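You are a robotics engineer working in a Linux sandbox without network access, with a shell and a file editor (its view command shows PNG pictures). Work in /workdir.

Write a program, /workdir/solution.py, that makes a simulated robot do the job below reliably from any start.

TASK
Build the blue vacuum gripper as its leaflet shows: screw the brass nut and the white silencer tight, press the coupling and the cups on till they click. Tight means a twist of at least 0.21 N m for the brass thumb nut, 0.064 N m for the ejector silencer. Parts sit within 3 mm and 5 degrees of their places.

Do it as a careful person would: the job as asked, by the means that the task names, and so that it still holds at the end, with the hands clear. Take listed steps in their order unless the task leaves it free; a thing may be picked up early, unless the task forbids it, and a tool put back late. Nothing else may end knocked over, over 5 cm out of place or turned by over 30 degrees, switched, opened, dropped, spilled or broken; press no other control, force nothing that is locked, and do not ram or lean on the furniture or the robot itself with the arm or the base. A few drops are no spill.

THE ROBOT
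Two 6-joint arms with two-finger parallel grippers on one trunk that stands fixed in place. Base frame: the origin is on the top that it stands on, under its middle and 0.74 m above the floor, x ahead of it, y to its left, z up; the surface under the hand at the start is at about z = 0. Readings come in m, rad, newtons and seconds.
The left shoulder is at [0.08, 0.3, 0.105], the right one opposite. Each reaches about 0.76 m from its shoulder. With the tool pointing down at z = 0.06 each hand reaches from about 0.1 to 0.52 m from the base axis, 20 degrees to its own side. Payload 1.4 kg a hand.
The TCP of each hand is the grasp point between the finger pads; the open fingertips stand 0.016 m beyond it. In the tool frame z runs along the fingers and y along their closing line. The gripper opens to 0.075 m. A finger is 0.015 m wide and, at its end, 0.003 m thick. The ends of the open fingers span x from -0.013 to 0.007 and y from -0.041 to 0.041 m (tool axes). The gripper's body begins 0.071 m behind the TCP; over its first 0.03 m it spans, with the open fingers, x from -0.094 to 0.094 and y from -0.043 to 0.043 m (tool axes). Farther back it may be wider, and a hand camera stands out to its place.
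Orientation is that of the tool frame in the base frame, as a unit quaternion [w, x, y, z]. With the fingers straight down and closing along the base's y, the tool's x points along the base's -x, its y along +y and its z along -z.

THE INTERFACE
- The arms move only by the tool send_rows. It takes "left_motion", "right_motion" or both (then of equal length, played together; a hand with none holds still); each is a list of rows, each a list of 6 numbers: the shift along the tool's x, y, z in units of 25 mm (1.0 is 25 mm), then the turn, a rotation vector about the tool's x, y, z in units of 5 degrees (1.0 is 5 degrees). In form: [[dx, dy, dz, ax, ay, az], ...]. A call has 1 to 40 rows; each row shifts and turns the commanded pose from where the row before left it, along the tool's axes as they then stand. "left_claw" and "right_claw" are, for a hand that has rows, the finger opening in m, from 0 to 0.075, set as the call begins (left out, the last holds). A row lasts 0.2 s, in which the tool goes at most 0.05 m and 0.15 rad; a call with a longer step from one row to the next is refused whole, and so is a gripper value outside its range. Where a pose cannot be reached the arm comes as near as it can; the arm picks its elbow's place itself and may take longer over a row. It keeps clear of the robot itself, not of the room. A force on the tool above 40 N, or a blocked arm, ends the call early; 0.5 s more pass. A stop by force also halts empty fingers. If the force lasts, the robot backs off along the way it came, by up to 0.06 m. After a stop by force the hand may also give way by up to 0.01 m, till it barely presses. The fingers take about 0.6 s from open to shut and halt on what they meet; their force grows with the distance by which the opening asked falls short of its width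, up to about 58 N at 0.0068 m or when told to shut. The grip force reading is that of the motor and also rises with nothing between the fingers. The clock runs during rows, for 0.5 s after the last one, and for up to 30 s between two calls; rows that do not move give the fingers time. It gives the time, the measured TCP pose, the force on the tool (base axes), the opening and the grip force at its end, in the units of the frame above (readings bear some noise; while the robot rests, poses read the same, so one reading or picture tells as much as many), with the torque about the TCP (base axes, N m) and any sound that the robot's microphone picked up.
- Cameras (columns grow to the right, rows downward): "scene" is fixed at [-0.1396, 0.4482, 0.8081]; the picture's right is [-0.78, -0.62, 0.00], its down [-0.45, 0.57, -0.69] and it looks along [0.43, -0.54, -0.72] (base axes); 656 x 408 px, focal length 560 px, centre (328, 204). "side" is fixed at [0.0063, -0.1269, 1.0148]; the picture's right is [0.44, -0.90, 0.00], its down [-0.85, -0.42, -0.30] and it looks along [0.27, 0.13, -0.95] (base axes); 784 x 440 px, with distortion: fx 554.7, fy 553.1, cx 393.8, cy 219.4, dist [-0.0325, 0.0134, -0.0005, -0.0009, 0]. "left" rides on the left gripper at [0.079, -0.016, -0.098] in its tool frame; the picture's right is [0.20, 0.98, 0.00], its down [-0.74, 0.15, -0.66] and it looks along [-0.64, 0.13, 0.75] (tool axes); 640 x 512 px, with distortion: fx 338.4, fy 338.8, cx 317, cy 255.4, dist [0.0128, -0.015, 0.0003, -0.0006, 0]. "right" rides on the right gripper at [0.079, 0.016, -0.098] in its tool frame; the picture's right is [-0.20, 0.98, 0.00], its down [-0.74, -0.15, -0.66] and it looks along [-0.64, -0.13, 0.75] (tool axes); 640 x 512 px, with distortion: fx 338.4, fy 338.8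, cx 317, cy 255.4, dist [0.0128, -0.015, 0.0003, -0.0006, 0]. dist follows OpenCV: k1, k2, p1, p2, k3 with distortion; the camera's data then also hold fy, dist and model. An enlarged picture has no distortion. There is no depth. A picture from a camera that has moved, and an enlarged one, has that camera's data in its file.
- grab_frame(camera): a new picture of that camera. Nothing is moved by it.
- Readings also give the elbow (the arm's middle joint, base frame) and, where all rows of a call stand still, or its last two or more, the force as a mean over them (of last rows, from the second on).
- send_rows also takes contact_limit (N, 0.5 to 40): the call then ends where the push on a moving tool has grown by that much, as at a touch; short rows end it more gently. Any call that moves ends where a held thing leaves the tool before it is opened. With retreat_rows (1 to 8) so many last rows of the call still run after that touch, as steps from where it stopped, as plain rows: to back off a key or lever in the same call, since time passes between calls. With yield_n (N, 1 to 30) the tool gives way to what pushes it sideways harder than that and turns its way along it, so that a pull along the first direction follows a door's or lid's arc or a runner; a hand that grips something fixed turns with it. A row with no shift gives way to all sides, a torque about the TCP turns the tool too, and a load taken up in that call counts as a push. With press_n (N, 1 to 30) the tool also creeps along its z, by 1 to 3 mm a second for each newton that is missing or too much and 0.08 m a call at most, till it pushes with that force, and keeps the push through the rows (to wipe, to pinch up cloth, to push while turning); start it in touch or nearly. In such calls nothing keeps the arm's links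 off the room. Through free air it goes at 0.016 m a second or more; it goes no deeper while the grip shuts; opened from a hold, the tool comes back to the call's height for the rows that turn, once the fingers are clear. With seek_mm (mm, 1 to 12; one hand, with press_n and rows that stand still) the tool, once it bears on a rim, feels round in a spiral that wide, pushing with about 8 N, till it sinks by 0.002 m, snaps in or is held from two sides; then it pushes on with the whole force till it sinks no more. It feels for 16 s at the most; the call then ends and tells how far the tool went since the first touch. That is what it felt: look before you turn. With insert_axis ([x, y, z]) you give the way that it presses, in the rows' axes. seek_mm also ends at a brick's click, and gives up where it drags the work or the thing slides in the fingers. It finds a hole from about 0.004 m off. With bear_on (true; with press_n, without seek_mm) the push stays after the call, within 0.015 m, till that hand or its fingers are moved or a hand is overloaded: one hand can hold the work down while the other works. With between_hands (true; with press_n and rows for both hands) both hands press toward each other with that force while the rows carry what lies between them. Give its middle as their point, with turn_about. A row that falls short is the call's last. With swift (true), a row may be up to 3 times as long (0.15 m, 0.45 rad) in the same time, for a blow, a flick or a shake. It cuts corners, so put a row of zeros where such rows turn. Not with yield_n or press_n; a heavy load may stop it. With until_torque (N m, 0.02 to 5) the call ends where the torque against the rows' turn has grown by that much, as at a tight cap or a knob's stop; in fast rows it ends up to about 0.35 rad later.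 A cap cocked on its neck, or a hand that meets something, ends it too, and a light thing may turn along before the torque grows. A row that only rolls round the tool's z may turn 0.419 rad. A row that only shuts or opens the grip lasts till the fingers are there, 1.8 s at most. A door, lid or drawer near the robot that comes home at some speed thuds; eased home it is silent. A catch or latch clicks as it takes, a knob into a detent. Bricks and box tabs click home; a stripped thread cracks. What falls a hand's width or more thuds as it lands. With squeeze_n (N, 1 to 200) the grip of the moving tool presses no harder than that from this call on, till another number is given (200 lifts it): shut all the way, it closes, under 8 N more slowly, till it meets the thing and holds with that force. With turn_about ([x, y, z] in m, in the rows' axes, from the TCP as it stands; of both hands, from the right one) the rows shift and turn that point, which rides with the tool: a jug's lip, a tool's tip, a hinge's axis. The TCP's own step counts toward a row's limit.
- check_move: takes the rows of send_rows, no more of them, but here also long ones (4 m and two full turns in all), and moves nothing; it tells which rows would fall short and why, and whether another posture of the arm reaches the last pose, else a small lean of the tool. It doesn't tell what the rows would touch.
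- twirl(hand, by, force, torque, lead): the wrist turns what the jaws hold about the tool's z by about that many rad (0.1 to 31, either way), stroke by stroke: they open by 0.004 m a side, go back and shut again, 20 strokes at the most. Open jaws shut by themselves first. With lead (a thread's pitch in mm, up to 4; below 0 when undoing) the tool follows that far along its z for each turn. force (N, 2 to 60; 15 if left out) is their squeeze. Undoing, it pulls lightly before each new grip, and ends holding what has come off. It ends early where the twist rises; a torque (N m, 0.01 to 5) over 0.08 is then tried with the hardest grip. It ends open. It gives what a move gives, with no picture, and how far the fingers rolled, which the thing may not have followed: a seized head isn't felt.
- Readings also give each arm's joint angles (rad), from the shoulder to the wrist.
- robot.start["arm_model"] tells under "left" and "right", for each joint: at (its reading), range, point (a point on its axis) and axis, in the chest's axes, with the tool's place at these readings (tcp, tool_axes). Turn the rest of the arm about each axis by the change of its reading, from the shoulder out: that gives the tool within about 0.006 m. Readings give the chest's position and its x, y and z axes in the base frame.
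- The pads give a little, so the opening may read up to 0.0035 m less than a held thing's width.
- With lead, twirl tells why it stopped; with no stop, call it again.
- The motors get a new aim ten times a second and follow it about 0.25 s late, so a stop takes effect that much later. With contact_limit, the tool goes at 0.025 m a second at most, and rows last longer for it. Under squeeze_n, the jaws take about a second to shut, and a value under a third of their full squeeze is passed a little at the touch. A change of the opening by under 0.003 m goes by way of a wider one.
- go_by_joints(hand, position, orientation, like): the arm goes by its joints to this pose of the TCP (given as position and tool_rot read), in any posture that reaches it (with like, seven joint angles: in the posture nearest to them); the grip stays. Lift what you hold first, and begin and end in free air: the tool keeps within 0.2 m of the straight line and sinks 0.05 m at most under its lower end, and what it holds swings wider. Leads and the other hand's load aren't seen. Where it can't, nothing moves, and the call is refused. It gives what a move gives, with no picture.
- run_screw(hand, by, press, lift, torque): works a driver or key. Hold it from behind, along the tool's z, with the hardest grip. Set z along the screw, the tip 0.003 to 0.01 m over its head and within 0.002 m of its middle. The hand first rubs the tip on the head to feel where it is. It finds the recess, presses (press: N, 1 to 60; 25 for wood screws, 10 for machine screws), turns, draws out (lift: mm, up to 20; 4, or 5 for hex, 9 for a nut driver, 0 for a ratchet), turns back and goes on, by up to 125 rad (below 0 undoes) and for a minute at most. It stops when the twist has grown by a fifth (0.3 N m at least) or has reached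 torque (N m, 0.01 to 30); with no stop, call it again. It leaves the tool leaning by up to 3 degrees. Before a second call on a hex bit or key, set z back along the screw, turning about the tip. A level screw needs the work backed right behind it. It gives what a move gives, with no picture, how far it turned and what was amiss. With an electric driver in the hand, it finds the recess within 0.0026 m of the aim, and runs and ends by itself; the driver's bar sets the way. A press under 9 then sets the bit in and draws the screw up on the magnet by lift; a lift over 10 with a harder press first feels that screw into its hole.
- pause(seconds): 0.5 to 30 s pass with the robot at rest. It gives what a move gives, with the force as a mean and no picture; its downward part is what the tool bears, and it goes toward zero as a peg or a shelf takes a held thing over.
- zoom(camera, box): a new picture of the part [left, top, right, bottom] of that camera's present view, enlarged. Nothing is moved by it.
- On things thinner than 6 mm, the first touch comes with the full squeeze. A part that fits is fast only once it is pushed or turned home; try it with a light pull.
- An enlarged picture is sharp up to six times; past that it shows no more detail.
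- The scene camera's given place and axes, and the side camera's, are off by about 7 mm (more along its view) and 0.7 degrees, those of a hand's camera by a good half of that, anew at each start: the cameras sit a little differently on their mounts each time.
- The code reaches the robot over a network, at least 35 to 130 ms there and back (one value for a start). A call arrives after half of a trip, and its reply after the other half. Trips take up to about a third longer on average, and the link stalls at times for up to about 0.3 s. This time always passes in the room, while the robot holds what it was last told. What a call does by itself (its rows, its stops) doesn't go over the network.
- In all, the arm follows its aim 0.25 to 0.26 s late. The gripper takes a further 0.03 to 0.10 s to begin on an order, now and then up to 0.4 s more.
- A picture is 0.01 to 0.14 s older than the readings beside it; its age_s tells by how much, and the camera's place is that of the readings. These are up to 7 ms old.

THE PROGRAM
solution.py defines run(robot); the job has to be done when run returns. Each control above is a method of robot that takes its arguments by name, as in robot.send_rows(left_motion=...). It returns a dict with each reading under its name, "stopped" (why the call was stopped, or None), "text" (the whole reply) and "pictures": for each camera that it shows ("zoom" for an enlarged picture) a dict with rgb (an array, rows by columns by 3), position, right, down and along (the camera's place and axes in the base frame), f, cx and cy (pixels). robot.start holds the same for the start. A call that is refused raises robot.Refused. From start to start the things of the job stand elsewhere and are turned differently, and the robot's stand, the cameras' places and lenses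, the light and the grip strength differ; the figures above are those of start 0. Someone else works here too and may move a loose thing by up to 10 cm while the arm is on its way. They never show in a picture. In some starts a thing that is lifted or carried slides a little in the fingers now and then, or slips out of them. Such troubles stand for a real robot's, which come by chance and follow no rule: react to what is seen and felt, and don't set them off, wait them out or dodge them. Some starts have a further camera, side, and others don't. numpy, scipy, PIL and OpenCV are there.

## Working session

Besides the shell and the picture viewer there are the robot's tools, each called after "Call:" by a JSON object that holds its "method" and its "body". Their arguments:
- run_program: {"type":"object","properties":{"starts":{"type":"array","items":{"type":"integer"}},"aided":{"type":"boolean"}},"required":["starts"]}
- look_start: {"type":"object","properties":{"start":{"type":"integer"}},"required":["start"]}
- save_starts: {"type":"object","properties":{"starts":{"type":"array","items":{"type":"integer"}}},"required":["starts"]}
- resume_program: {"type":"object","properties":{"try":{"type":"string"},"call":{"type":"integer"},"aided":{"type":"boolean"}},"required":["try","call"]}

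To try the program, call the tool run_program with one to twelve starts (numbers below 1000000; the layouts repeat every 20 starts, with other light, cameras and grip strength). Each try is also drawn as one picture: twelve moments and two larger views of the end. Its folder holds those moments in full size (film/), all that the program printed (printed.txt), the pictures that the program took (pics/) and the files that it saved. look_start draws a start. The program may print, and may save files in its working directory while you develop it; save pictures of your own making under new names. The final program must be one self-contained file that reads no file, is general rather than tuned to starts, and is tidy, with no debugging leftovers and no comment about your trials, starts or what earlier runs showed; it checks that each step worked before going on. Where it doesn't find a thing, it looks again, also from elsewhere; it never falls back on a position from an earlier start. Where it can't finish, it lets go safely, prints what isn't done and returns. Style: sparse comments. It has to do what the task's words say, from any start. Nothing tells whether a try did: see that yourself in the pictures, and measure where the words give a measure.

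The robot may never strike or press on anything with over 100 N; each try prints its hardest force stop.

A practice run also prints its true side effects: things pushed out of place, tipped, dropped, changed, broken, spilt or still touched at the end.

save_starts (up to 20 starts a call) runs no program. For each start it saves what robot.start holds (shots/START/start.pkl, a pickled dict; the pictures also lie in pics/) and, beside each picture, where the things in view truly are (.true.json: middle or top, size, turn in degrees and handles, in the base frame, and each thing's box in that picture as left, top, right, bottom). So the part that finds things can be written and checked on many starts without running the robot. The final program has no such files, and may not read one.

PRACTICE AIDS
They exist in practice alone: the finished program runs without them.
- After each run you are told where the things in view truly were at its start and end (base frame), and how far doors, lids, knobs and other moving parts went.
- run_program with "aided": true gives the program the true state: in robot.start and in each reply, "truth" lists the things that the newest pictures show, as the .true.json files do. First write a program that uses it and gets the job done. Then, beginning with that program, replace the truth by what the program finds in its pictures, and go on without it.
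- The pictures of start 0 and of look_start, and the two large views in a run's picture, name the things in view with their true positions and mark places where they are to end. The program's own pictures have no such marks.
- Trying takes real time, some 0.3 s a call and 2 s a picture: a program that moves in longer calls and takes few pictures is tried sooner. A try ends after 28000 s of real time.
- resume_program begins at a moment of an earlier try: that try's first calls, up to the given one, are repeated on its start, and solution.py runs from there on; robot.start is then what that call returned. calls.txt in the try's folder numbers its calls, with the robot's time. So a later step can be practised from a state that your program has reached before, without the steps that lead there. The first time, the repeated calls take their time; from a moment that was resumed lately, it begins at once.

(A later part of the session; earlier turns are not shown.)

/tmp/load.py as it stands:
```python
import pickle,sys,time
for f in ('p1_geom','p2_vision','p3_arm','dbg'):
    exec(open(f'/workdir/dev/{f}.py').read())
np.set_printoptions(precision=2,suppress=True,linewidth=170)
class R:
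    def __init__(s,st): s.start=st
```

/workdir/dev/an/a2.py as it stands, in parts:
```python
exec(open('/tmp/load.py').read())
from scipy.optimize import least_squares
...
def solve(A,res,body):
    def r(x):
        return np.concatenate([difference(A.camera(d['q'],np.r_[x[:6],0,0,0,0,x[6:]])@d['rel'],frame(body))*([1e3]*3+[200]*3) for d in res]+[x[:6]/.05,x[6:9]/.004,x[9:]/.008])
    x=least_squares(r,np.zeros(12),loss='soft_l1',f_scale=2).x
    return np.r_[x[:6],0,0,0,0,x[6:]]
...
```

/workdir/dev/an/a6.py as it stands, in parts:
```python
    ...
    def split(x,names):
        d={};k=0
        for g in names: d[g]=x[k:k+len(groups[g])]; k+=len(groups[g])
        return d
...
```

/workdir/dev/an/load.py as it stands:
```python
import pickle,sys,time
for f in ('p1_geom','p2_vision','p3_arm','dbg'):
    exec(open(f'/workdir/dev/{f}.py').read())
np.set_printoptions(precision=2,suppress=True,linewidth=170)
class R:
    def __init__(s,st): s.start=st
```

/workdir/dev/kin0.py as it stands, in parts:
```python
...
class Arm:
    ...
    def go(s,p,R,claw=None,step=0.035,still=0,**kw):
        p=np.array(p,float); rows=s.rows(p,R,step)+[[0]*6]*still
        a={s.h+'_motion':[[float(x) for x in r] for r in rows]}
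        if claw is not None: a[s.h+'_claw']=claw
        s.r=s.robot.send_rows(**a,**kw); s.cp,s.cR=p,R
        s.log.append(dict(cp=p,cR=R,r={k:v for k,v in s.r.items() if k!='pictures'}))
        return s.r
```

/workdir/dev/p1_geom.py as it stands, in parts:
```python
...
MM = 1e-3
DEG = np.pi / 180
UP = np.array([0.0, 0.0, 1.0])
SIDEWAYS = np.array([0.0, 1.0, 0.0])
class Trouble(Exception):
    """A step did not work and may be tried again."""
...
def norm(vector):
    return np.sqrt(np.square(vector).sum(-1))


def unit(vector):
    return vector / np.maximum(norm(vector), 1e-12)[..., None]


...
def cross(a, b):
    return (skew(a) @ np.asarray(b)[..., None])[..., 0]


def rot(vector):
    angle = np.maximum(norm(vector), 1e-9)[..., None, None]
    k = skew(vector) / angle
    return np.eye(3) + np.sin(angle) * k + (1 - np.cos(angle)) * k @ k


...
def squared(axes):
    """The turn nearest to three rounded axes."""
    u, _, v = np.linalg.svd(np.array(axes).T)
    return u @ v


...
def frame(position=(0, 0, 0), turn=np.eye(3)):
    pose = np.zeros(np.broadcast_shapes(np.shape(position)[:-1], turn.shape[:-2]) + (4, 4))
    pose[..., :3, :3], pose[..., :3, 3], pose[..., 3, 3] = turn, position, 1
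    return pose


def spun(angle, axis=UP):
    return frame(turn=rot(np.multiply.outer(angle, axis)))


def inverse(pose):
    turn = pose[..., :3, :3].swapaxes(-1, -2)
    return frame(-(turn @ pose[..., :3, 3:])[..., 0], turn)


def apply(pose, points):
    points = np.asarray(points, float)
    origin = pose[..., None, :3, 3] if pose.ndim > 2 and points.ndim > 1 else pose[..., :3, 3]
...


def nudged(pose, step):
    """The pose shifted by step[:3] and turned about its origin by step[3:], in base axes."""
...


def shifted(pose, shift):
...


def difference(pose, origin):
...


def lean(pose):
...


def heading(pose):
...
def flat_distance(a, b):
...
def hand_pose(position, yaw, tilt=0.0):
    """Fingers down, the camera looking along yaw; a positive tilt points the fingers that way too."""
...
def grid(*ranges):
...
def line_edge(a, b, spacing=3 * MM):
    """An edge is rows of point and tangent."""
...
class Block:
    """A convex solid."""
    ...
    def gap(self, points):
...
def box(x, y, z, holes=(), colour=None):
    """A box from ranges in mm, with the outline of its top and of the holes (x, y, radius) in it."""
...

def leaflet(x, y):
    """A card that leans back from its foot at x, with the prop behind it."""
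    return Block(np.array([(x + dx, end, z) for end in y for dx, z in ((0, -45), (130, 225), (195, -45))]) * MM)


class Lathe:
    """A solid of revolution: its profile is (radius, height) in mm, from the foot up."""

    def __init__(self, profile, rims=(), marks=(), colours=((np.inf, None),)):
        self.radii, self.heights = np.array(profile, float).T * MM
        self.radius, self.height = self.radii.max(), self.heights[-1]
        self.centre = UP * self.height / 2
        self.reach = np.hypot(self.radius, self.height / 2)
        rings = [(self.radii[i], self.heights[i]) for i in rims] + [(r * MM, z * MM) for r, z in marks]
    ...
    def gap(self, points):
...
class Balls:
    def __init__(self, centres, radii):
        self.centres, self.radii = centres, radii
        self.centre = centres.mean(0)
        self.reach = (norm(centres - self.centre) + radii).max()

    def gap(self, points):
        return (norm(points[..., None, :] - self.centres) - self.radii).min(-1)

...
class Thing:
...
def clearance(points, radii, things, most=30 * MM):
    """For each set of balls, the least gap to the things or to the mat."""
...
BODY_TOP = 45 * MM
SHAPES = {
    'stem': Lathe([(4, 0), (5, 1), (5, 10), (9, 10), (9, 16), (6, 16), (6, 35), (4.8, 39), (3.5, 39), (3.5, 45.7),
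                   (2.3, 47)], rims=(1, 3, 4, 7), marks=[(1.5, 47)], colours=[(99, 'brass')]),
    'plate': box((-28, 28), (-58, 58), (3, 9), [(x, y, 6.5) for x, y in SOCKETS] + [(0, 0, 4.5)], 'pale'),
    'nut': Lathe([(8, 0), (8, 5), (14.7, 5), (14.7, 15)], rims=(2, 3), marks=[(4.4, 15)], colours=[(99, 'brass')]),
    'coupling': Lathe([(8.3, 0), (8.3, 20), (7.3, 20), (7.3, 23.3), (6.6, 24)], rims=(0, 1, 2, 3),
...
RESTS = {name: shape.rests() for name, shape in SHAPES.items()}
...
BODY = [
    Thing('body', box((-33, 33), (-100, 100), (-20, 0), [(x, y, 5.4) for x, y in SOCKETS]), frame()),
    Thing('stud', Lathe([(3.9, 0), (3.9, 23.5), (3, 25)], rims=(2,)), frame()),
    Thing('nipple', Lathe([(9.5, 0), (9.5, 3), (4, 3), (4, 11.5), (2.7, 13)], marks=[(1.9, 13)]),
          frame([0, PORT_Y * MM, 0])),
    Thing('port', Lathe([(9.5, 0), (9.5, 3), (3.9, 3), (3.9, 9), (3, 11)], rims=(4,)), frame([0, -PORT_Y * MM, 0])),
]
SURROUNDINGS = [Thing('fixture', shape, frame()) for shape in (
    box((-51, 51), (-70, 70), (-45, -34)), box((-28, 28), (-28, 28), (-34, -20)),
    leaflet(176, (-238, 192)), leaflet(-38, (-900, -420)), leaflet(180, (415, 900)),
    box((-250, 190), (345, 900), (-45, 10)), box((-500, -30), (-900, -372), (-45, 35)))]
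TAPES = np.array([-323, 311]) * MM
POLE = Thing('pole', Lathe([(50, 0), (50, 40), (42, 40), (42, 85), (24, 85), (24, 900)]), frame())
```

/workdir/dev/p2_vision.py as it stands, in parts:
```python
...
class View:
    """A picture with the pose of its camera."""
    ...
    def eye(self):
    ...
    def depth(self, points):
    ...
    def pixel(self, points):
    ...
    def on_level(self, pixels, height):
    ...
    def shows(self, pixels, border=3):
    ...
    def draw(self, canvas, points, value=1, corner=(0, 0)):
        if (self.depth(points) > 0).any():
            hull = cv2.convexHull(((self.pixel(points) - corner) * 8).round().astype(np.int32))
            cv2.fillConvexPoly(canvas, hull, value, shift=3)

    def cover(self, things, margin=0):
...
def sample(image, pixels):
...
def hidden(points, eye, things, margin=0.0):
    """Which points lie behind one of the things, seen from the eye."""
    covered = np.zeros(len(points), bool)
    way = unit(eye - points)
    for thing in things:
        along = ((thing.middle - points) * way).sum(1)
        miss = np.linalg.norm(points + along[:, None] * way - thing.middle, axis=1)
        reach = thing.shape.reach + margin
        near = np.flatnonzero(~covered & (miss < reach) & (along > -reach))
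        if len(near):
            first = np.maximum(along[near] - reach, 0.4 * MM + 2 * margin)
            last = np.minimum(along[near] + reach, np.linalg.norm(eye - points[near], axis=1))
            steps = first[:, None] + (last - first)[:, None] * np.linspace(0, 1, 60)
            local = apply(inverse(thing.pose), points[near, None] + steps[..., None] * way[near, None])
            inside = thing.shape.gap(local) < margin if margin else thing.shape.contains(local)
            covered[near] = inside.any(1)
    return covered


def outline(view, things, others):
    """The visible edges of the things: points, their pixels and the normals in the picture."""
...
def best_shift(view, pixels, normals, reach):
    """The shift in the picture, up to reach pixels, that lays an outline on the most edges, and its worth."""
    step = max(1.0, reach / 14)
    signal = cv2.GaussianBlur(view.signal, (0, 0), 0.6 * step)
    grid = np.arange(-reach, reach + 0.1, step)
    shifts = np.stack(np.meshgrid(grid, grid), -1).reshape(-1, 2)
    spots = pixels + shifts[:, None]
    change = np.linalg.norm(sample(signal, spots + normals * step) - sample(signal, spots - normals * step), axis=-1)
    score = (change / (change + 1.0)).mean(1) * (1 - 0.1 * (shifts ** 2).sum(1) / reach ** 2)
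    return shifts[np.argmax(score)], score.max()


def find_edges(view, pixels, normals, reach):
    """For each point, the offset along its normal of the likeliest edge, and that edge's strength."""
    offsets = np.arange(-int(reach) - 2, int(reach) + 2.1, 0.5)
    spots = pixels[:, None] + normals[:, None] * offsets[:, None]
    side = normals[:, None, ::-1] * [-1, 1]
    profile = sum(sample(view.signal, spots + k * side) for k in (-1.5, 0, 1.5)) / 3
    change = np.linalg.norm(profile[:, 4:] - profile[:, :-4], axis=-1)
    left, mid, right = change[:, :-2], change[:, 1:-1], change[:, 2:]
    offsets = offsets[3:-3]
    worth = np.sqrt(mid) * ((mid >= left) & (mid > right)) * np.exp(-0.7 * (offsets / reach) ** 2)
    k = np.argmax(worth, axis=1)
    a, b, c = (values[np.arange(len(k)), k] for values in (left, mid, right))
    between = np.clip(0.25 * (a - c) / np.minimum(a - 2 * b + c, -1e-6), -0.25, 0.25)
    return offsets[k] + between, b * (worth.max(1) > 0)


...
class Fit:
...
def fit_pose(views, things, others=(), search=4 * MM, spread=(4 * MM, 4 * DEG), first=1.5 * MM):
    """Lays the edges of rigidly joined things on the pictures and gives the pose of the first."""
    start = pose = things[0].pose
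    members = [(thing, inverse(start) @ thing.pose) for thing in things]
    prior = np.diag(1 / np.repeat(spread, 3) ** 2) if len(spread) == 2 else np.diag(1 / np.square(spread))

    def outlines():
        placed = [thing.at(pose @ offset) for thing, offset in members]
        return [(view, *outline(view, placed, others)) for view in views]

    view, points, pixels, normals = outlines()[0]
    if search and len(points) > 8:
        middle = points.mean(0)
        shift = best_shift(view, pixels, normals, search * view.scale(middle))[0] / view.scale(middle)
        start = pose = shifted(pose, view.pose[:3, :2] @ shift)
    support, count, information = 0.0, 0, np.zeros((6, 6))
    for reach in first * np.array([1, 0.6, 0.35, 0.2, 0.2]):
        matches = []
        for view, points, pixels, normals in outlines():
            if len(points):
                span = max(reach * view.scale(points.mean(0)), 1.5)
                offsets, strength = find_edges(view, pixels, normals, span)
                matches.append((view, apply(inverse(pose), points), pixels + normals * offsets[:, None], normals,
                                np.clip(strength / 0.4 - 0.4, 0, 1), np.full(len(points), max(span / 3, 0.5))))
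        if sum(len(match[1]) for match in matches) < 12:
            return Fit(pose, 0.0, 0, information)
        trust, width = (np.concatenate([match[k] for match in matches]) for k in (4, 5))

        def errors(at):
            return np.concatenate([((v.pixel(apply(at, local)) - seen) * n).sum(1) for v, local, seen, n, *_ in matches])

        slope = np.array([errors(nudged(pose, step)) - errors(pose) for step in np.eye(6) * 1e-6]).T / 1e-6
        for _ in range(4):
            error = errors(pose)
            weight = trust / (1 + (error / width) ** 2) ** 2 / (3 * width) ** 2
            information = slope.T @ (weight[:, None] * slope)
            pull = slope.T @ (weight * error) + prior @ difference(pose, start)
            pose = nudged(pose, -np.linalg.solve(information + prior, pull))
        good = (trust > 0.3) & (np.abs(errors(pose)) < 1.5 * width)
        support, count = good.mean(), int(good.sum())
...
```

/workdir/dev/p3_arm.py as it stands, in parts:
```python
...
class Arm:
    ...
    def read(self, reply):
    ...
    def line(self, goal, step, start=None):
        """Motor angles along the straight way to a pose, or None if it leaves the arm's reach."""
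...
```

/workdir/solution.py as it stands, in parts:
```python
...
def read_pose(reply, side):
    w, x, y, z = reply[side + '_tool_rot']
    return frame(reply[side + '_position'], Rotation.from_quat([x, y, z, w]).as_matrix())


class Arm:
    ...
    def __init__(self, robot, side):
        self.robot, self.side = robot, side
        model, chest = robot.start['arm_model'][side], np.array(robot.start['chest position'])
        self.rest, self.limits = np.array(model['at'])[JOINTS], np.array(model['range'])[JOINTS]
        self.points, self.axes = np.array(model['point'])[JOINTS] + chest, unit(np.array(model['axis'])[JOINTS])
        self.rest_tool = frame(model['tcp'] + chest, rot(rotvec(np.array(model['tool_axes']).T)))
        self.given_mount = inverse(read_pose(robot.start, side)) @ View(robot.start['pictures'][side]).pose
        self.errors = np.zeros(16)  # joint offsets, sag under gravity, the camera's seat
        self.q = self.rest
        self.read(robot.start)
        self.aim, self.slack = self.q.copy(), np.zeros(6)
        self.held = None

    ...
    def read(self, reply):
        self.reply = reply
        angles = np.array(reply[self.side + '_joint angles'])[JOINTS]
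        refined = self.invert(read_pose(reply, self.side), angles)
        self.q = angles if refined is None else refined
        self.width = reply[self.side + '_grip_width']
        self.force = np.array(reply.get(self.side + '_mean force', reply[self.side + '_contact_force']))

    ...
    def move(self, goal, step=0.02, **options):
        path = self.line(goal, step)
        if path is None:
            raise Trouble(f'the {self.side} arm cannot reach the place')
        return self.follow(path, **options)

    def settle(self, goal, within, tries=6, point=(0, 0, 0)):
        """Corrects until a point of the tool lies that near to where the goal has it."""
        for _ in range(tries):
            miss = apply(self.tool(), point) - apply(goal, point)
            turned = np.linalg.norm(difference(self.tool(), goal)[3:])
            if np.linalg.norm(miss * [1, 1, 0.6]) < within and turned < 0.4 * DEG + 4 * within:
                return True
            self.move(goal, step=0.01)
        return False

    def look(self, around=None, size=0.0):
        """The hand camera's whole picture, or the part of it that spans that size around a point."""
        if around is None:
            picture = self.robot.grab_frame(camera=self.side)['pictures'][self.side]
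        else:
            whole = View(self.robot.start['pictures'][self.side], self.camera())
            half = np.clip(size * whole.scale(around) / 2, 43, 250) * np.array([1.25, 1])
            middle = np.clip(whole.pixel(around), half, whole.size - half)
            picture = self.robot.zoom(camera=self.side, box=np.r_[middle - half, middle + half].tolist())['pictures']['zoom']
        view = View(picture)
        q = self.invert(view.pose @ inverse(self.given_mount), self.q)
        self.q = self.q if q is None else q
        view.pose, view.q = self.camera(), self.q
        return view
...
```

```bash
cd /workdir && sed -i 's/^SKEW = .*/SKEW = np.cross(np.eye(3), np.eye(3)[:, None]).reshape(3, 9)/' dev/p1_geom.py && cat > /tmp/g.py <<'E'
exec(open('/tmp/load.py').read())
B={0:(.34,-.055),1:(.34,-.055),2:(.34,-.055),3:(.24,-.155),4:(.34,-.155),5:(.34,-.055),6:(.29,-.105),7:(.29,-.155),8:(.29,-.155),9:(.34,-.055),10:(.34,-.055),11:(.29,-.105),12:(.29,-.055),13:(.34,-.055),14:(.34,-.055),15:(.34,-.055),16:(.34,-.155),17:(.34,-.055),18:(.29,-.105),19:(.34,-.155)}
ims=[]
for n in range(20):
    st=pickle.load(open(f'shots/{n}/start.pkl','rb')); v=View(st['pictures']['scene']); im=st['pictures']['scene']['rgb'][:,:,::-1].copy()
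    T=frame([*B[n],.045])
    for t in (SURROUNDINGS[2],BODY[0]):
        P=v.pixel(apply(T,t.shape.corners)).astype(int)
        for a,b in ([(0,1),(0,3),(3,4),(1,4),(4,5),(3,5)] if len(P)==6 else [(0,1),(1,2),(2,3),(3,0)]): cv2.line(im,tuple(P[a].tolist()),tuple(P[b].tolist()),(0,0,255),1)
    c=v.pixel(apply(T,[.1,0,0])).astype(int); im=cv2.copyMakeBorder(im,200,200,200,200,0)[c[1]+50:c[1]+330,c[0]:c[0]+400].copy()
    cv2.putText(im,str(n),(5,270),0,.8,(0,255,255),2); ims.append(im)
cv2.imwrite('/tmp/v.png',np.vstack([np.hstack(ims[k:k+5]) for k in range(0,20,5)]))
E
python /tmp/g.py
```

```text
(no output)
```

View /tmp/v.png

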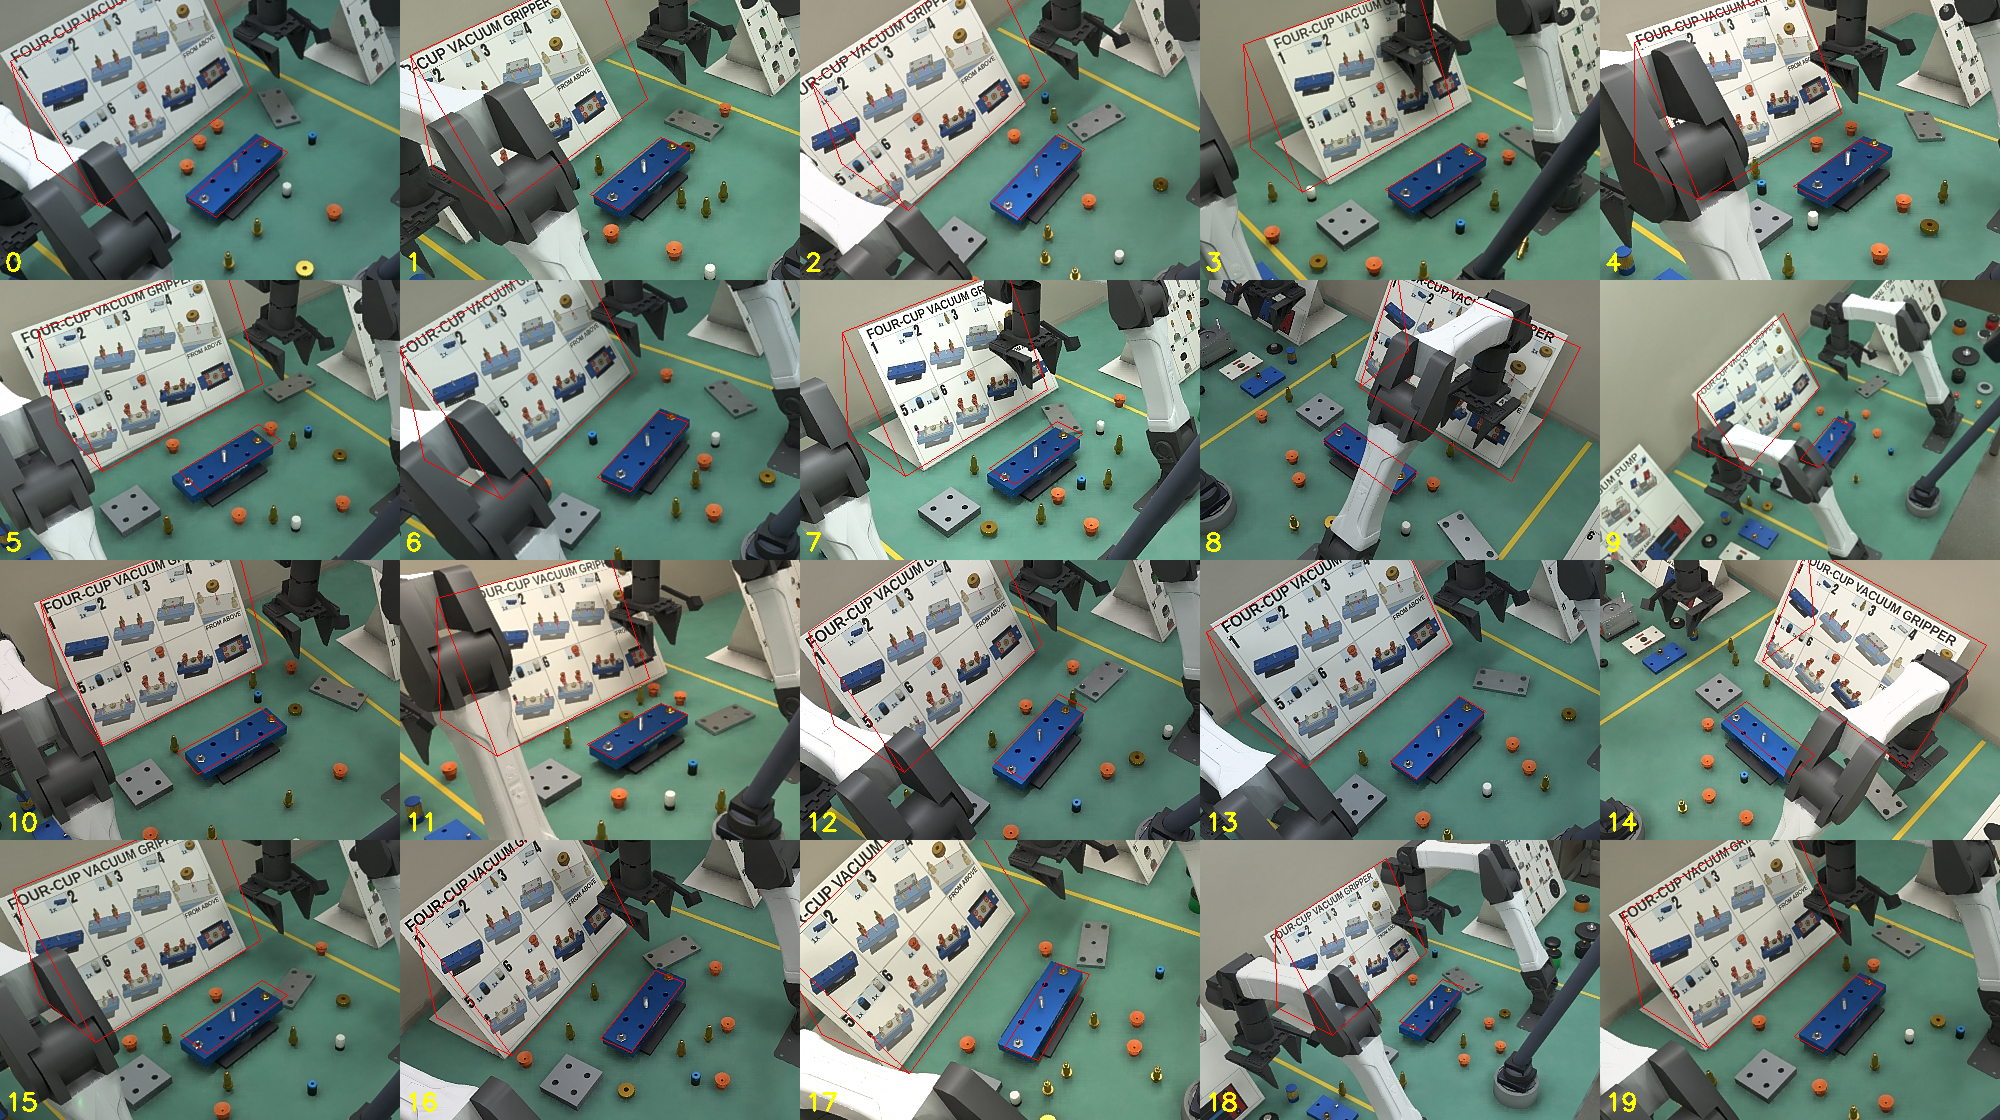

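```bash
cd /workdir && python - <<'E'
s=open('dev/p1_geom.py').read()
a=s.index('SURROUNDINGS = ')
s=s[:a]+'''SURROUNDINGS = [Thing('fixture', shape, frame()) for shape in (
    box((-51, 51), (-70, 70), (-45, -34)), box((-28, 28), (-28, 28), (-34, -20)),
    box((-250, 190), (345, 900), (-45, 10)), box((-500, -30), (-900, -372), (-45, 35)))]
LEAFLETS = [(176, -233, 187), (-38, -870, -425), (180, 420, 860)]  # foot and ends; each may stand to one side
TAPES = np.array([-323, 311]) * MM
POLE = Thing('pole', Lathe([(50, 0), (50, 40), (42, 40), (42, 85), (24, 85), (24, 900)]), frame())
'''
a=s.index('def leaflet('); b=s.index('class Lathe')
s=s[:a]+s[b:]
s=s.replace('''        self.reach = (norm(centres - self.centre) + radii).max()
''','''        self.reach = (norm(centres - self.centre) + radii).max()
        shell = unit(np.array(grid(*[(-1, 0, 1)] * 3)).T)
        self.pieces = [(centre + 1.05 * radius * shell, None) for centre, radius in zip(centres, radii)]
''')
open('dev/p1_geom.py','w').write(s)

s=open('dev/p2_vision.py').read()
s=s.replace("np.linalg.norm(points + along[:, None] * way - thing.middle, axis=1)","norm(points + along[:, None] * way - thing.middle)").replace("np.linalg.norm(eye - points[near], axis=1)","norm(eye - points[near])")
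s=s.replace("np.linalg.norm(sample(signal, spots + normals * step) - sample(signal, spots - normals * step), axis=-1)","norm(sample(signal, spots + normals * step) - sample(signal, spots - normals * step))").replace("np.linalg.norm(profile[:, 4:] - profile[:, :-4], axis=-1)","norm(profile[:, 4:] - profile[:, :-4])")
s=s.replace('''        if (self.depth(points) > 0).any():
            hull''','''        if len(points):
            hull''')
s+='''

def search_pose(view, things, others):
    """As fit_pose, from a guess that may be centimetres and some degrees off."""
    start = things[0].pose
    points, _, normals = outline(view, things, others)
    if len(points) < 30:
        return Fit(start, 0.0, 0, np.zeros((6, 6)))
    scale, guesses = view.scale(points.mean(0)), []
    for yaw, nearer in zip(*grid(np.arange(-9, 10, 3) * DEG, [-14 * MM, 0, 14 * MM])):
        pose = nudged(start, np.r_[unit(view.eye - points.mean(0)) * nearer, UP * yaw])
        shift, worth = best_shift(view, view.pixel(apply(pose @ inverse(start), points[::2])), normals[::2], 28 * MM * scale)
        guesses.append((worth, shifted(pose, view.pose[:3, :2] @ shift / scale)))
    fits = []
    for _, pose in sorted(guesses, key=lambda guess: -guess[0])[:8]:
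        for first in (7 * MM, 3 * MM):
            fit = fit_pose([view], placed(things, pose @ inverse(start)), others, 0, (10 * MM, 4 * DEG), first)
            pose = fit.pose
        fits.append(fit)
        if fit.support > 0.7:
            break
    return max(fits, key=lambda fit: fit.support)


def placed(things, pose):
    return [thing.at(pose @ thing.pose) for thing in things]


def silhouette(view, thing, corner, size):
    """For each of the thing's colours, where it shows in a window of the picture."""
    canvas = np.zeros(size[::-1], np.uint8)
    pieces = [(apply(thing.pose, points), colour) for points, colour in thing.shape.pieces]
    names = sorted({colour for _, colour in pieces})
    for points, colour in sorted(pieces, key=lambda piece: -norm(piece[0].mean(0) - view.eye)):
        view.draw(canvas, points, names.index(colour) + 1, corner)
    return {name: canvas == k + 1 for k, name in enumerate(names)}


def match(view, colours, free, name, rest, blob):
    """Slides one resting part over a blob of colour; gives how well it explains it, and the part."""
    thing = Thing(name, SHAPES[name], rest)
    level = thing.middle[2]
    thing.pose = shifted(rest, view.on_level(blob.mean(0), level) - thing.middle)
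    pixels = view.pixel(apply(thing.pose, thing.shape.corners))
    corner, size = np.floor(pixels.min(0)).astype(int) - 1, np.ceil(np.ptp(pixels, axis=0)).astype(int) + 3
    if size.max() > 500:
        return -np.inf, thing
    slide = np.maximum(np.abs(np.ptp(blob, axis=0) - size) // 2, size // 4) + 3
    window = np.stack(np.meshgrid(*[np.arange(c - s, c + n + s) for c, n, s in zip(corner, size, slide)]), -1)
    inside = view.shows(window, 0)
    x, y = np.moveaxis(np.clip(window, 0, view.size - 1), -1, 0)
    gain = 0
    for colour, mask in silhouette(view, thing, corner, size).items():
        worth = np.where(colours[colour][y, x], 1, np.where(colours['mat'][y, x], -1, -0.2)) * (inside & free[y, x])
        gain = gain + cv2.matchTemplate(worth.astype(np.float32), mask.astype(np.float32), cv2.TM_CCORR)
    _, best, _, at = cv2.minMaxLoc(gain)
    thing.pose = shifted(thing.pose, view.on_level(view.pixel(thing.middle) + at - slide, level) - thing.middle)
    return best * (1.12 if lean(rest) < 0.1 else 1), thing


KINDS = {'pale': ('plate', 'rack', 'silencer'), 'orange': ('cup',), 'brass': ('stem', 'nut'),
         'blue': ('coupling',), 'dark': ('coupling',)}


def spot(view, colours, free):
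    """The parts that stand out from the mat in the free pixels of a picture."""
    found, free = [], free.copy()
    for colour, names in KINDS.items():
        left = cv2.morphologyEx(colours[colour].astype(np.uint8), cv2.MORPH_OPEN, np.ones((3, 3))) > 0
        for _ in range(12):
            count, labels, stats, centres = cv2.connectedComponentsWithStats((left & free).astype(np.uint8))
            areas = [stats[k, 4] / view.scale(view.on_level(centres[k], 0.015)) ** 2 * (stats[k, 4] > 20)
                     for k in range(1, count)]
            if max(areas, default=0) < (8 * MM) ** 2:
                break
            blob = labels == np.argmax(areas) + 1
            pixels = np.argwhere(blob)[:, ::-1]
            _, thing = max((match(view, colours, free, name, rest, pixels) for name in names for rest in RESTS[name]),
                           key=lambda result: result[0])
            shown = silhouette(view, thing, (0, 0), view.size)
            whole = np.any(list(shown.values()), axis=0)
            grown = cv2.dilate(whole.astype(np.uint8), np.ones((7, 7))) > 0
            right = sum((mask & colours[name] & free).sum() for name, mask in shown.items())
            visible = (whole & free).sum() / max(whole.sum(), 1)
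            in_frame = view.shows(view.pixel(apply(thing.pose, thing.shape.corners)), 0).mean()
            fill, spill = right / max((whole & free).sum(), 1), colours[colour][grown & ~whole].mean() if whole.any() else 1
            note('blob', colour, thing.name, round(lean(thing.pose) / DEG), thing.middle, np.array([fill, spill, visible, in_frame]), level=2)  #D
            if fill > 0.55 and spill < 0.45 and visible * in_frame > 0.6:
                thing.score = fill * (visible * in_frame) ** 2 * view.scale(thing.middle) * MM
                found.append(thing)
                free &= ~grown
            left &= ~grown if fill > 0.55 and (blob & whole).any() else ~blob
    return found
'''
s=s.replace('''    def outlines():
        placed = [thing.at(pose @ offset) for thing, offset in members]
        return [(view, *outline(view, placed, others)) for view in views]
''','''    def outlines():
        return [(view, *outline(view, placed(things, pose @ origin), others)) for view in views]
''').replace("    members = [(thing, inverse(start) @ thing.pose) for thing in things]\n","    origin = inverse(start)\n")
s=s.replace("slope = np.array([errors(nudged(pose, step)) - errors(pose) for step in np.eye(6) * 1e-6]).T / 1e-6","slope = (np.array([errors(at) for at in nudged(pose, np.eye(6) * 1e-6)]) - errors(pose)).T / 1e-6")
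open('dev/p2_vision.py','w').write(s)
E
cat > dev/p3_arm.py <<'E'


# ---------------------------------------------------------------- arms

JOINTS = [0, 1, 3, 4, 5, 6]
FRICTION = np.array([4, 10, 8, 7, 7, 6]) * 1e-3  # how far each motor trails its aim, rad
PLAY = np.array([1.7, 0.7, 0.3, 0.6, 1.2, 0.5]) * 1e-3  # how far each link trails its motor, rad
SAG = np.array([0, 13.3, -8.1, 103, 90, 0]) * 1e-3  # rad for each kg m that a joint bears
MASSES = np.triu(np.tile([1.0, 0.6, 0.4, 0.9], (6, 1)), -1)
# What is unknown at each start: joint offsets, the arm's footing, the camera's seat.
SPREAD = np.r_[0.012, 0.015, 0.015, 0.05, 0.03, 0.06, [1.5 * MM] * 3, 6e-3, 6e-3, 3e-3, [4 * MM] * 3, [5e-3] * 3]
STILL = [0.0] * 6
WIDEST = 0.075
FINGERTIP = 16 * MM


def finger_section(h):
    """The corners (x, y from the pad, z) of a finger at h mm from its tip."""
    thick = np.interp(h, [0, 28, 51, 87], [2.8, 7.7, 17.4, 28])
    return np.array([(x, y, 16.4 - h) for x in (7, -5.6 - 0.86 * h) for y in (0, thick)]) * MM


FINGER = [Block(np.r_[finger_section(a), finger_section(b)]) for a, b in ((0, 28), (28, 87))]
FINGER_OUTLINE = np.array([(7.0, 17.4, -35), (6.8, 7.7, -11.5), (6.6, 2.8, 16.6), (6.2, 0, 15.6), (-5.4, 0, 15.4),
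                           (-28.7, 0.56, -12)]) * MM
FINGER_POINTS = np.vstack([np.linspace(section[k], section[k + 2], 3 + h // 9) for k in (0, 1)
                           for h in (0, 4, 8, 13, 18, 24, 30, 37, 45, 54, 64, 75, 87) for section in [finger_section(h)]])
PALM = box((-92, 10), (-47, 47), (-101, -70))


def read_pose(reply, side):
    w, x, y, z = reply[side + '_tool_rot']
    return frame(reply[side + '_position'], Rotation.from_quat([x, y, z, w]).as_matrix())


def both_fingers(points, opening):
    return [(points + SIDEWAYS * opening / 2) * [1, side, 1] for side in (1, -1)]


def reachable(q):
    return np.isfinite(q).all(-1)


class Arm:
    """One arm. Joint angles are as read; poses are true ones, by way of the calibration."""

    def __init__(self, robot, side):
        self.robot, self.side = robot, side
        self.inward = 1 if side == 'right' else -1
        model, chest = robot.start['arm_model'][side], np.array(robot.start['chest position'])
        self.rest, self.limits = np.array(model['at'])[JOINTS], np.array(model['range'])[JOINTS]
        self.points, self.axes = np.array(model['point'])[JOINTS] + chest, unit(np.array(model['axis'])[JOINTS])
        self.rest_tool = frame(model['tcp'] + chest, squared(model['tool_axes']))
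        self.spans = np.diff(np.r_[self.points, [self.rest_tool[:3, 3]]], axis=0)[..., None]
        self.lens = View(robot.start['pictures'][side])
        self.given_mount = inverse(read_pose(robot.start, side)) @ self.lens.pose
        self.errors, self.seat, self.seat_weight = np.zeros(18), np.zeros(6), np.zeros((6, 6))
        self.sightings = []
        self.drag = np.zeros(6)  # which way friction holds each joint back, -1 to 1
        self.read(robot.start)
        self.aim = self.motor
        self.held = None  # a Thing, in the tool frame

    # -- geometry

    def chain(self, q):
        """The tool's pose, and each joint's point and axis."""
        turns = rot(self.axes * (q - self.rest)[..., None])
        for k in range(1, 6):
            turns[..., k, :, :] = turns[..., k - 1, :, :] @ turns[..., k, :, :]
        spans = (turns @ self.spans)[..., 0]
        ends = self.points[0] + np.cumsum(spans, -2)
        tool = frame(ends[..., 5, :], turns[..., 5, :, :] @ self.rest_tool[:3, :3])
        return tool, ends - spans, (turns @ self.axes[..., None])[..., 0]

    def invert(self, pose, q=None):
        """The angles for a pose; NaN where there are none."""
        if q is None:
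            wrist = apply(pose, [-0.044, 0, -0.17]) - self.points[0]
            bearing = np.arctan2(wrist[..., 1], wrist[..., 0])
            roll = (bearing - np.arctan2(pose[..., 1, 1], pose[..., 0, 1]) + 1.5 * np.pi) % (2 * np.pi) - np.pi
            q = np.stack(np.broadcast_arrays(bearing, 0.2, 1.6, 1.2, np.pi / 2, roll), -1)
        for _ in range(16):
            tool, points, axes = self.chain(q)
            miss = difference(pose, tool)
            found = np.abs(miss).max(-1) < 2e-5
            if found.all():
                break
            slope = np.concatenate([cross(axes, tool[..., None, :3, 3] - points), axes], -1)
            step = np.linalg.solve(slope @ slope.swapaxes(-1, -2) + 1e-7 * np.eye(6), slope @ miss[..., None])[..., 0]
            q = q + step / np.maximum(1, 2 * np.abs(step).max(-1, keepdims=True))
        return np.where(found[..., None], q, np.nan)

    def bend(self, q, errors):
        tool, points, axes = self.chain(q)
        weights = np.concatenate([points[..., 2:5, :], apply(tool, [0, 0, -0.11])[..., None, :]], -2)
        levers = ((weights[..., None, :, :] - points[..., None, :]) * cross(axes, UP)[..., None, :]).sum(-1)
        return errors[..., :6] + SAG * (levers * MASSES).sum(-1)

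    def footing(self, errors):
        """Where the arm stands, given that its tool starts about where it is read."""
        bent = self.chain(self.rest + self.bend(self.rest, errors))[0]
        return nudged(frame(self.rest_tool[:3, 3] + 2.8 * MM * UP), errors[..., 6:12]) @ frame(-bent[..., :3, 3])

    def tool(self, q=None, errors=None):
        q, errors = self.q if q is None else q, self.errors if errors is None else errors
        return self.footing(errors) @ self.chain(q + self.bend(q, errors))[0]

    def camera(self, q=None, errors=None):
        return self.tool(q, errors) @ nudged(self.given_mount, (self.errors if errors is None else errors)[..., 12:])

    def joints_for(self, pose, seed=None, margin=0.03):
        """The angles that put the tool there; NaN where it is out of reach."""
        true = self.invert(inverse(self.footing(self.errors)) @ pose, seed)
        q = true - self.bend(true - self.bend(true, self.errors), self.errors)
        within = (q > self.limits[:, 0] + margin) & (q < self.limits[:, 1] - margin)
        return np.where(within.all(-1, keepdims=True), q, np.nan)

    def limbs(self, q):
        """Balls that cover the camera, the wrist, the forearm and the upper arm."""
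        footing = self.footing(self.errors)
        tool, points, axes = self.chain(q + self.bend(q, self.errors))
        near = np.array([(86, 16 * self.inward, -106), (60, 10 * self.inward, -105), (30, 0, -105), (-44, 0, -110),
                         (-44, 0, -150)]) * MM
        motor = points[..., 4:5, :] - axes[..., 4:5, :] * np.array([[-0.04], [0.01], [0.048]])
        share = np.linspace(0, 1, 6)[:, None]
        rods = [points[..., k:k + 1, :] * (1 - share) + points[..., k - 1:k, :] * share for k in (3, 2)]
        radii = np.r_[20, 13, 15, 40, 36, 40, 42, 40, 45, [38] * 4, 55, 55, [42] * 4, 48] * MM
        return apply(footing, np.concatenate([apply(tool, near), motor, *rods], -2)), radii

    def gaps(self, q, things, opening, load=None):
        """The least gap between the arm, with its load, and the things or its own foot."""
        points = np.vstack(both_fingers(FINGER_POINTS, opening) + [PALM.corners])
        if load is not None:
            points = np.r_[points, apply(load.pose, load.shape.corners[::1 + len(load.shape.corners) // 60])]
            points = np.r_[points, apply(load.pose, load.shape.edges(UP)[::3, :3])]
        hand, (limbs, radii) = apply(self.tool(q), points), self.limbs(q)
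        own = clearance(np.concatenate([hand, limbs[..., :8, :]], -2), np.r_[np.zeros(len(points)), radii[:8]],
                        things + [Thing('arm', FOOT, frame(self.points[0] * [1, 1, 0]))])
        return np.minimum(own, clearance(limbs[..., 8:, :], radii[8:], things))

    def fingers(self):
        return [Thing('finger', Block(points), self.tool()) for block in FINGER
                for points in both_fingers(block.corners, self.width)]

    def bulk(self):
        """The whole arm, as things that are in the way or in the picture."""
        limbs, radii = self.limbs(self.q)
        foot = frame(self.points[0] * [1, 1, 0])
        return self.fingers() + [Thing('arm', PALM, self.tool()), Thing('arm', Balls(limbs[3:], radii[3:]), frame()),
                                 Thing('arm', FOOT, foot), Thing('arm', FOOT_PLATE, foot),
                                 Thing('camera', Balls(limbs[:3], radii[:3]), frame())]

    # -- calibration

    def calibrate(self, body, free=False):
        """Finds the errors that best explain the sightings of the body; with free, the body's pose too."""
        q, seen, weights = (np.array(column) for column in zip(*self.sightings))
        spread = np.r_[SPREAD, np.array([0.05, 0.05, 1 * MM, 0.01, 0.01, 0.1]) if free else np.full(6, 1e-6)]
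        x = np.r_[self.errors, np.zeros(6)]
        for _ in range(4):
            tries = x + np.r_[[np.zeros(24)], np.eye(24) * 1e-6][:, None]
            miss = difference(self.camera(q, tries[..., :18]) @ seen, nudged(body, tries[..., 18:]))
            miss = (weights @ miss[..., None])[..., 0]
            miss = (miss / np.sqrt(1 + (miss[0] ** 2).sum(-1, keepdims=True) / 20)).reshape(25, -1)
            slope = (miss[1:] - miss[0]) / 1e-6
            curve, pull = slope @ slope.T + np.diag(1 / spread ** 2), slope @ miss[0] + x / spread ** 2
            curve[12:18, 12:18] += self.seat_weight
            pull[12:18] += self.seat_weight @ (x[12:18] - self.seat)
            x = x - np.linalg.solve(curve, pull)
        self.errors = x[:18]
        return nudged(body, x[18:])

    def find_seat(self):
        """Finds how the camera sits on the hand, from the outline of the open fingers."""
        view = self.look(apply(self.tool(), [0, 0, -0.005]), 0.1)
        view.pose = self.given_mount
        edges = [line_edge(a, b, 1.2 * MM)[1:-1] if norm(a - b) > 4 * MM else line_edge(a, b, 0.4 * MM)[1:-1]
                 for corners in both_fingers(FINGER_OUTLINE, self.width) for a, b in zip(corners, corners[1:])]
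        jaws = Block(np.eye(4)[:, :3] * MM + 0.2 * UP, np.vstack(edges))
        pivot = frame(self.given_mount[:3, 3])
        jaws.lines[:, :3] -= pivot[:3, 3]
        fit = fit_pose([view], [Thing('fingers', jaws, pivot)], (), 11 * MM, (5 * MM, 5e-3), 4 * MM)
        fit = fit_pose([view], [Thing('fingers', jaws, fit.pose)], (), 0, (5 * MM, 5e-3), 0.8 * MM)
        show(view, 'seat', [Thing('fingers', jaws, fit.pose)], text=f'{fit.support:.2f}')  #D
        if fit.support < 0.6:
            return False
        self.seat = difference(pivot @ inverse(fit.pose) @ self.given_mount, self.given_mount)
        self.seat_weight = np.linalg.inv(np.linalg.inv(fit.information + np.diag(1 / SPREAD[12:] ** 2))
                                         + np.diag([0.15 * MM] * 3 + [1e-4] * 3) ** 2)
        self.errors[12:] = self.seat
        note('seat', self.side, self.seat * 1e3, fit.support)  #D
        return True

    # -- moving

    def read(self, reply):
        self.reply = reply
        angles = np.array(reply[self.side + '_joint angles'])[JOINTS]
        refined = self.invert(read_pose(reply, self.side), angles)
        self.motor = refined if reachable(refined) else angles
        self.width = reply[self.side + '_grip_width']
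        self.force = np.array(reply.get(self.side + '_mean force', reply[self.side + '_contact_force']))
        self.moment = np.array(reply[self.side + '_moment'])

    @property
    def q(self):
        return self.motor - self.drag * PLAY

    def rows(self, aims):
        rows, last = [], self.chain(self.aim)[0]
        for goal in self.chain(np.array(aims))[0]:
            step = difference(goal, last)
            count = int(1 + max(norm(step[:3]) / 0.045, norm(step[3:]) / 0.145))
            for _ in range(count):
                rows.append(np.r_[step[:3] @ last[:3, :3] / 0.025, step[3:] @ last[:3, :3] / (5 * DEG)] / count)
                last = nudged(last, step / count)
        return [row.tolist() for row in rows]

    def send(self, rows, opening=None, **options):
        if opening is not None:
            options[self.side + '_claw'] = float(np.clip(opening, 0, WIDEST))
        for k in range(0, len(rows), 40):
            self.read(self.robot.send_rows(**{self.side + '_motion': rows[k:k + 40]}, **options))
            if self.reply['stopped']:
                break

    def lost_aim(self):
        self.aim, self.drag = self.motor, np.zeros(6)

    def follow(self, path, opening=None, wait=0, **options):
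        """Runs through joint angles, leading each joint by as much as its friction holds it back."""
        last, drag, aims = self.q, self.drag, []
        for q in path:
            drag = drag + (np.sign(q - last) - drag) * np.clip(np.abs(q - last) / 1.5e-3 - 0.3, 0, 1)
            aims.append(self.aim + q - self.q + (drag - self.drag) * (FRICTION + PLAY))
            last = q
        self.send(self.rows(aims) + [STILL] * wait, opening, **options)
        if self.reply['stopped']:
            self.lost_aim()
        else:
            self.aim, self.drag = aims[-1], np.clip(drag + (last + drag * PLAY - self.motor) / FRICTION, -1, 1)
        note('  moved', len(path), difference(self.tool(), self.tool(last)) * 1e3, 'F', self.force, 'M', self.moment, 'w', self.width * 1e3, self.reply['stopped'], level=1)  #D
        return not self.reply['stopped']

    def line(self, goal, step):
        """Joint angles along the straight way to a pose."""
        way = difference(goal, self.tool())
        count = int(1 + max(norm(way[:3]) / step, norm(way[3:]) / 0.13))
        return self.joints_for(nudged(self.tool(), np.linspace(way / count, way, count)), self.q, margin=0.003)

    def sweep(self, start, goal, step=0.036):
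        """Joint angles evenly spaced from start to goal."""
        tools = self.chain(np.linspace(start, goal, 5))[0]
        ways = difference(tools[1:], tools[:-1])
        count = int(1 + 4 * max(norm(ways[:, :3]).max(), norm(ways[:, 3:]).max() * 0.277) / step)
        return np.linspace(start, goal, count + 1)[1:]

    def move(self, goal, step=0.02, **options):
        path = self.line(goal, step)
        if not reachable(path).all():
            raise Trouble(f'the {self.side} arm cannot reach the place')
        return self.follow(path, **options)

    def settle(self, goal, within, tries=5, point=(0, 0, 0)):
        """Corrects until a point of the tool lies that near to where the goal has it."""
        for _ in range(tries):
            miss = apply(self.tool(), point) - apply(goal, point)
            if norm(miss * [1, 1, 0.6]) < within and norm(difference(self.tool(), goal)[3:]) < 0.4 * DEG + 8 * within:
                return True
            self.move(goal, step=0.01)
        return False

    def grip(self, opening, force=200, wait=4):
        self.send([STILL] * wait, opening, squeeze_n=force)
        note('  grip', opening, force, 'w', self.width * 1e3, self.reply[self.side + '_finger_force'], 'F', self.force, level=1)  #D

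    def look(self, around=None, size=0.0):
        """The hand camera's whole picture, or the part of it that spans that size around a point."""
        if around is None:
            picture = self.robot.grab_frame(camera=self.side)['pictures'][self.side]
        else:
            self.lens.pose = self.camera()
            half = np.clip(size * self.lens.scale(around) / 2, 43, 250) * np.array([1.25, 1])
            middle = np.clip(self.lens.pixel(around), half, self.lens.size - half)
            window = np.r_[middle - half, middle + half].tolist()
            picture = self.robot.zoom(camera=self.side, box=window)['pictures']['zoom']
        view = View(picture)
        motor = self.invert(view.pose @ inverse(self.given_mount), self.motor)
        if reachable(motor):
            self.motor = motor
        view.pose, view.q = self.camera(), self.q
        return view
E
python - <<'E'
s=open('/workdir/dev/p3_arm.py').read()
s=s.replace("PALM = box((-92, 10), (-47, 47), (-101, -70))\n","PALM = box((-92, 10), (-47, 47), (-101, -70))\nFOOT = Lathe([(42, 0), (42, 60), (58, 60), (58, 150)])\nFOOT_PLATE = box((-38, 38), (-104, 104), (0, 3))\n")
open('/workdir/dev/p3_arm.py','w').write(s)
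E
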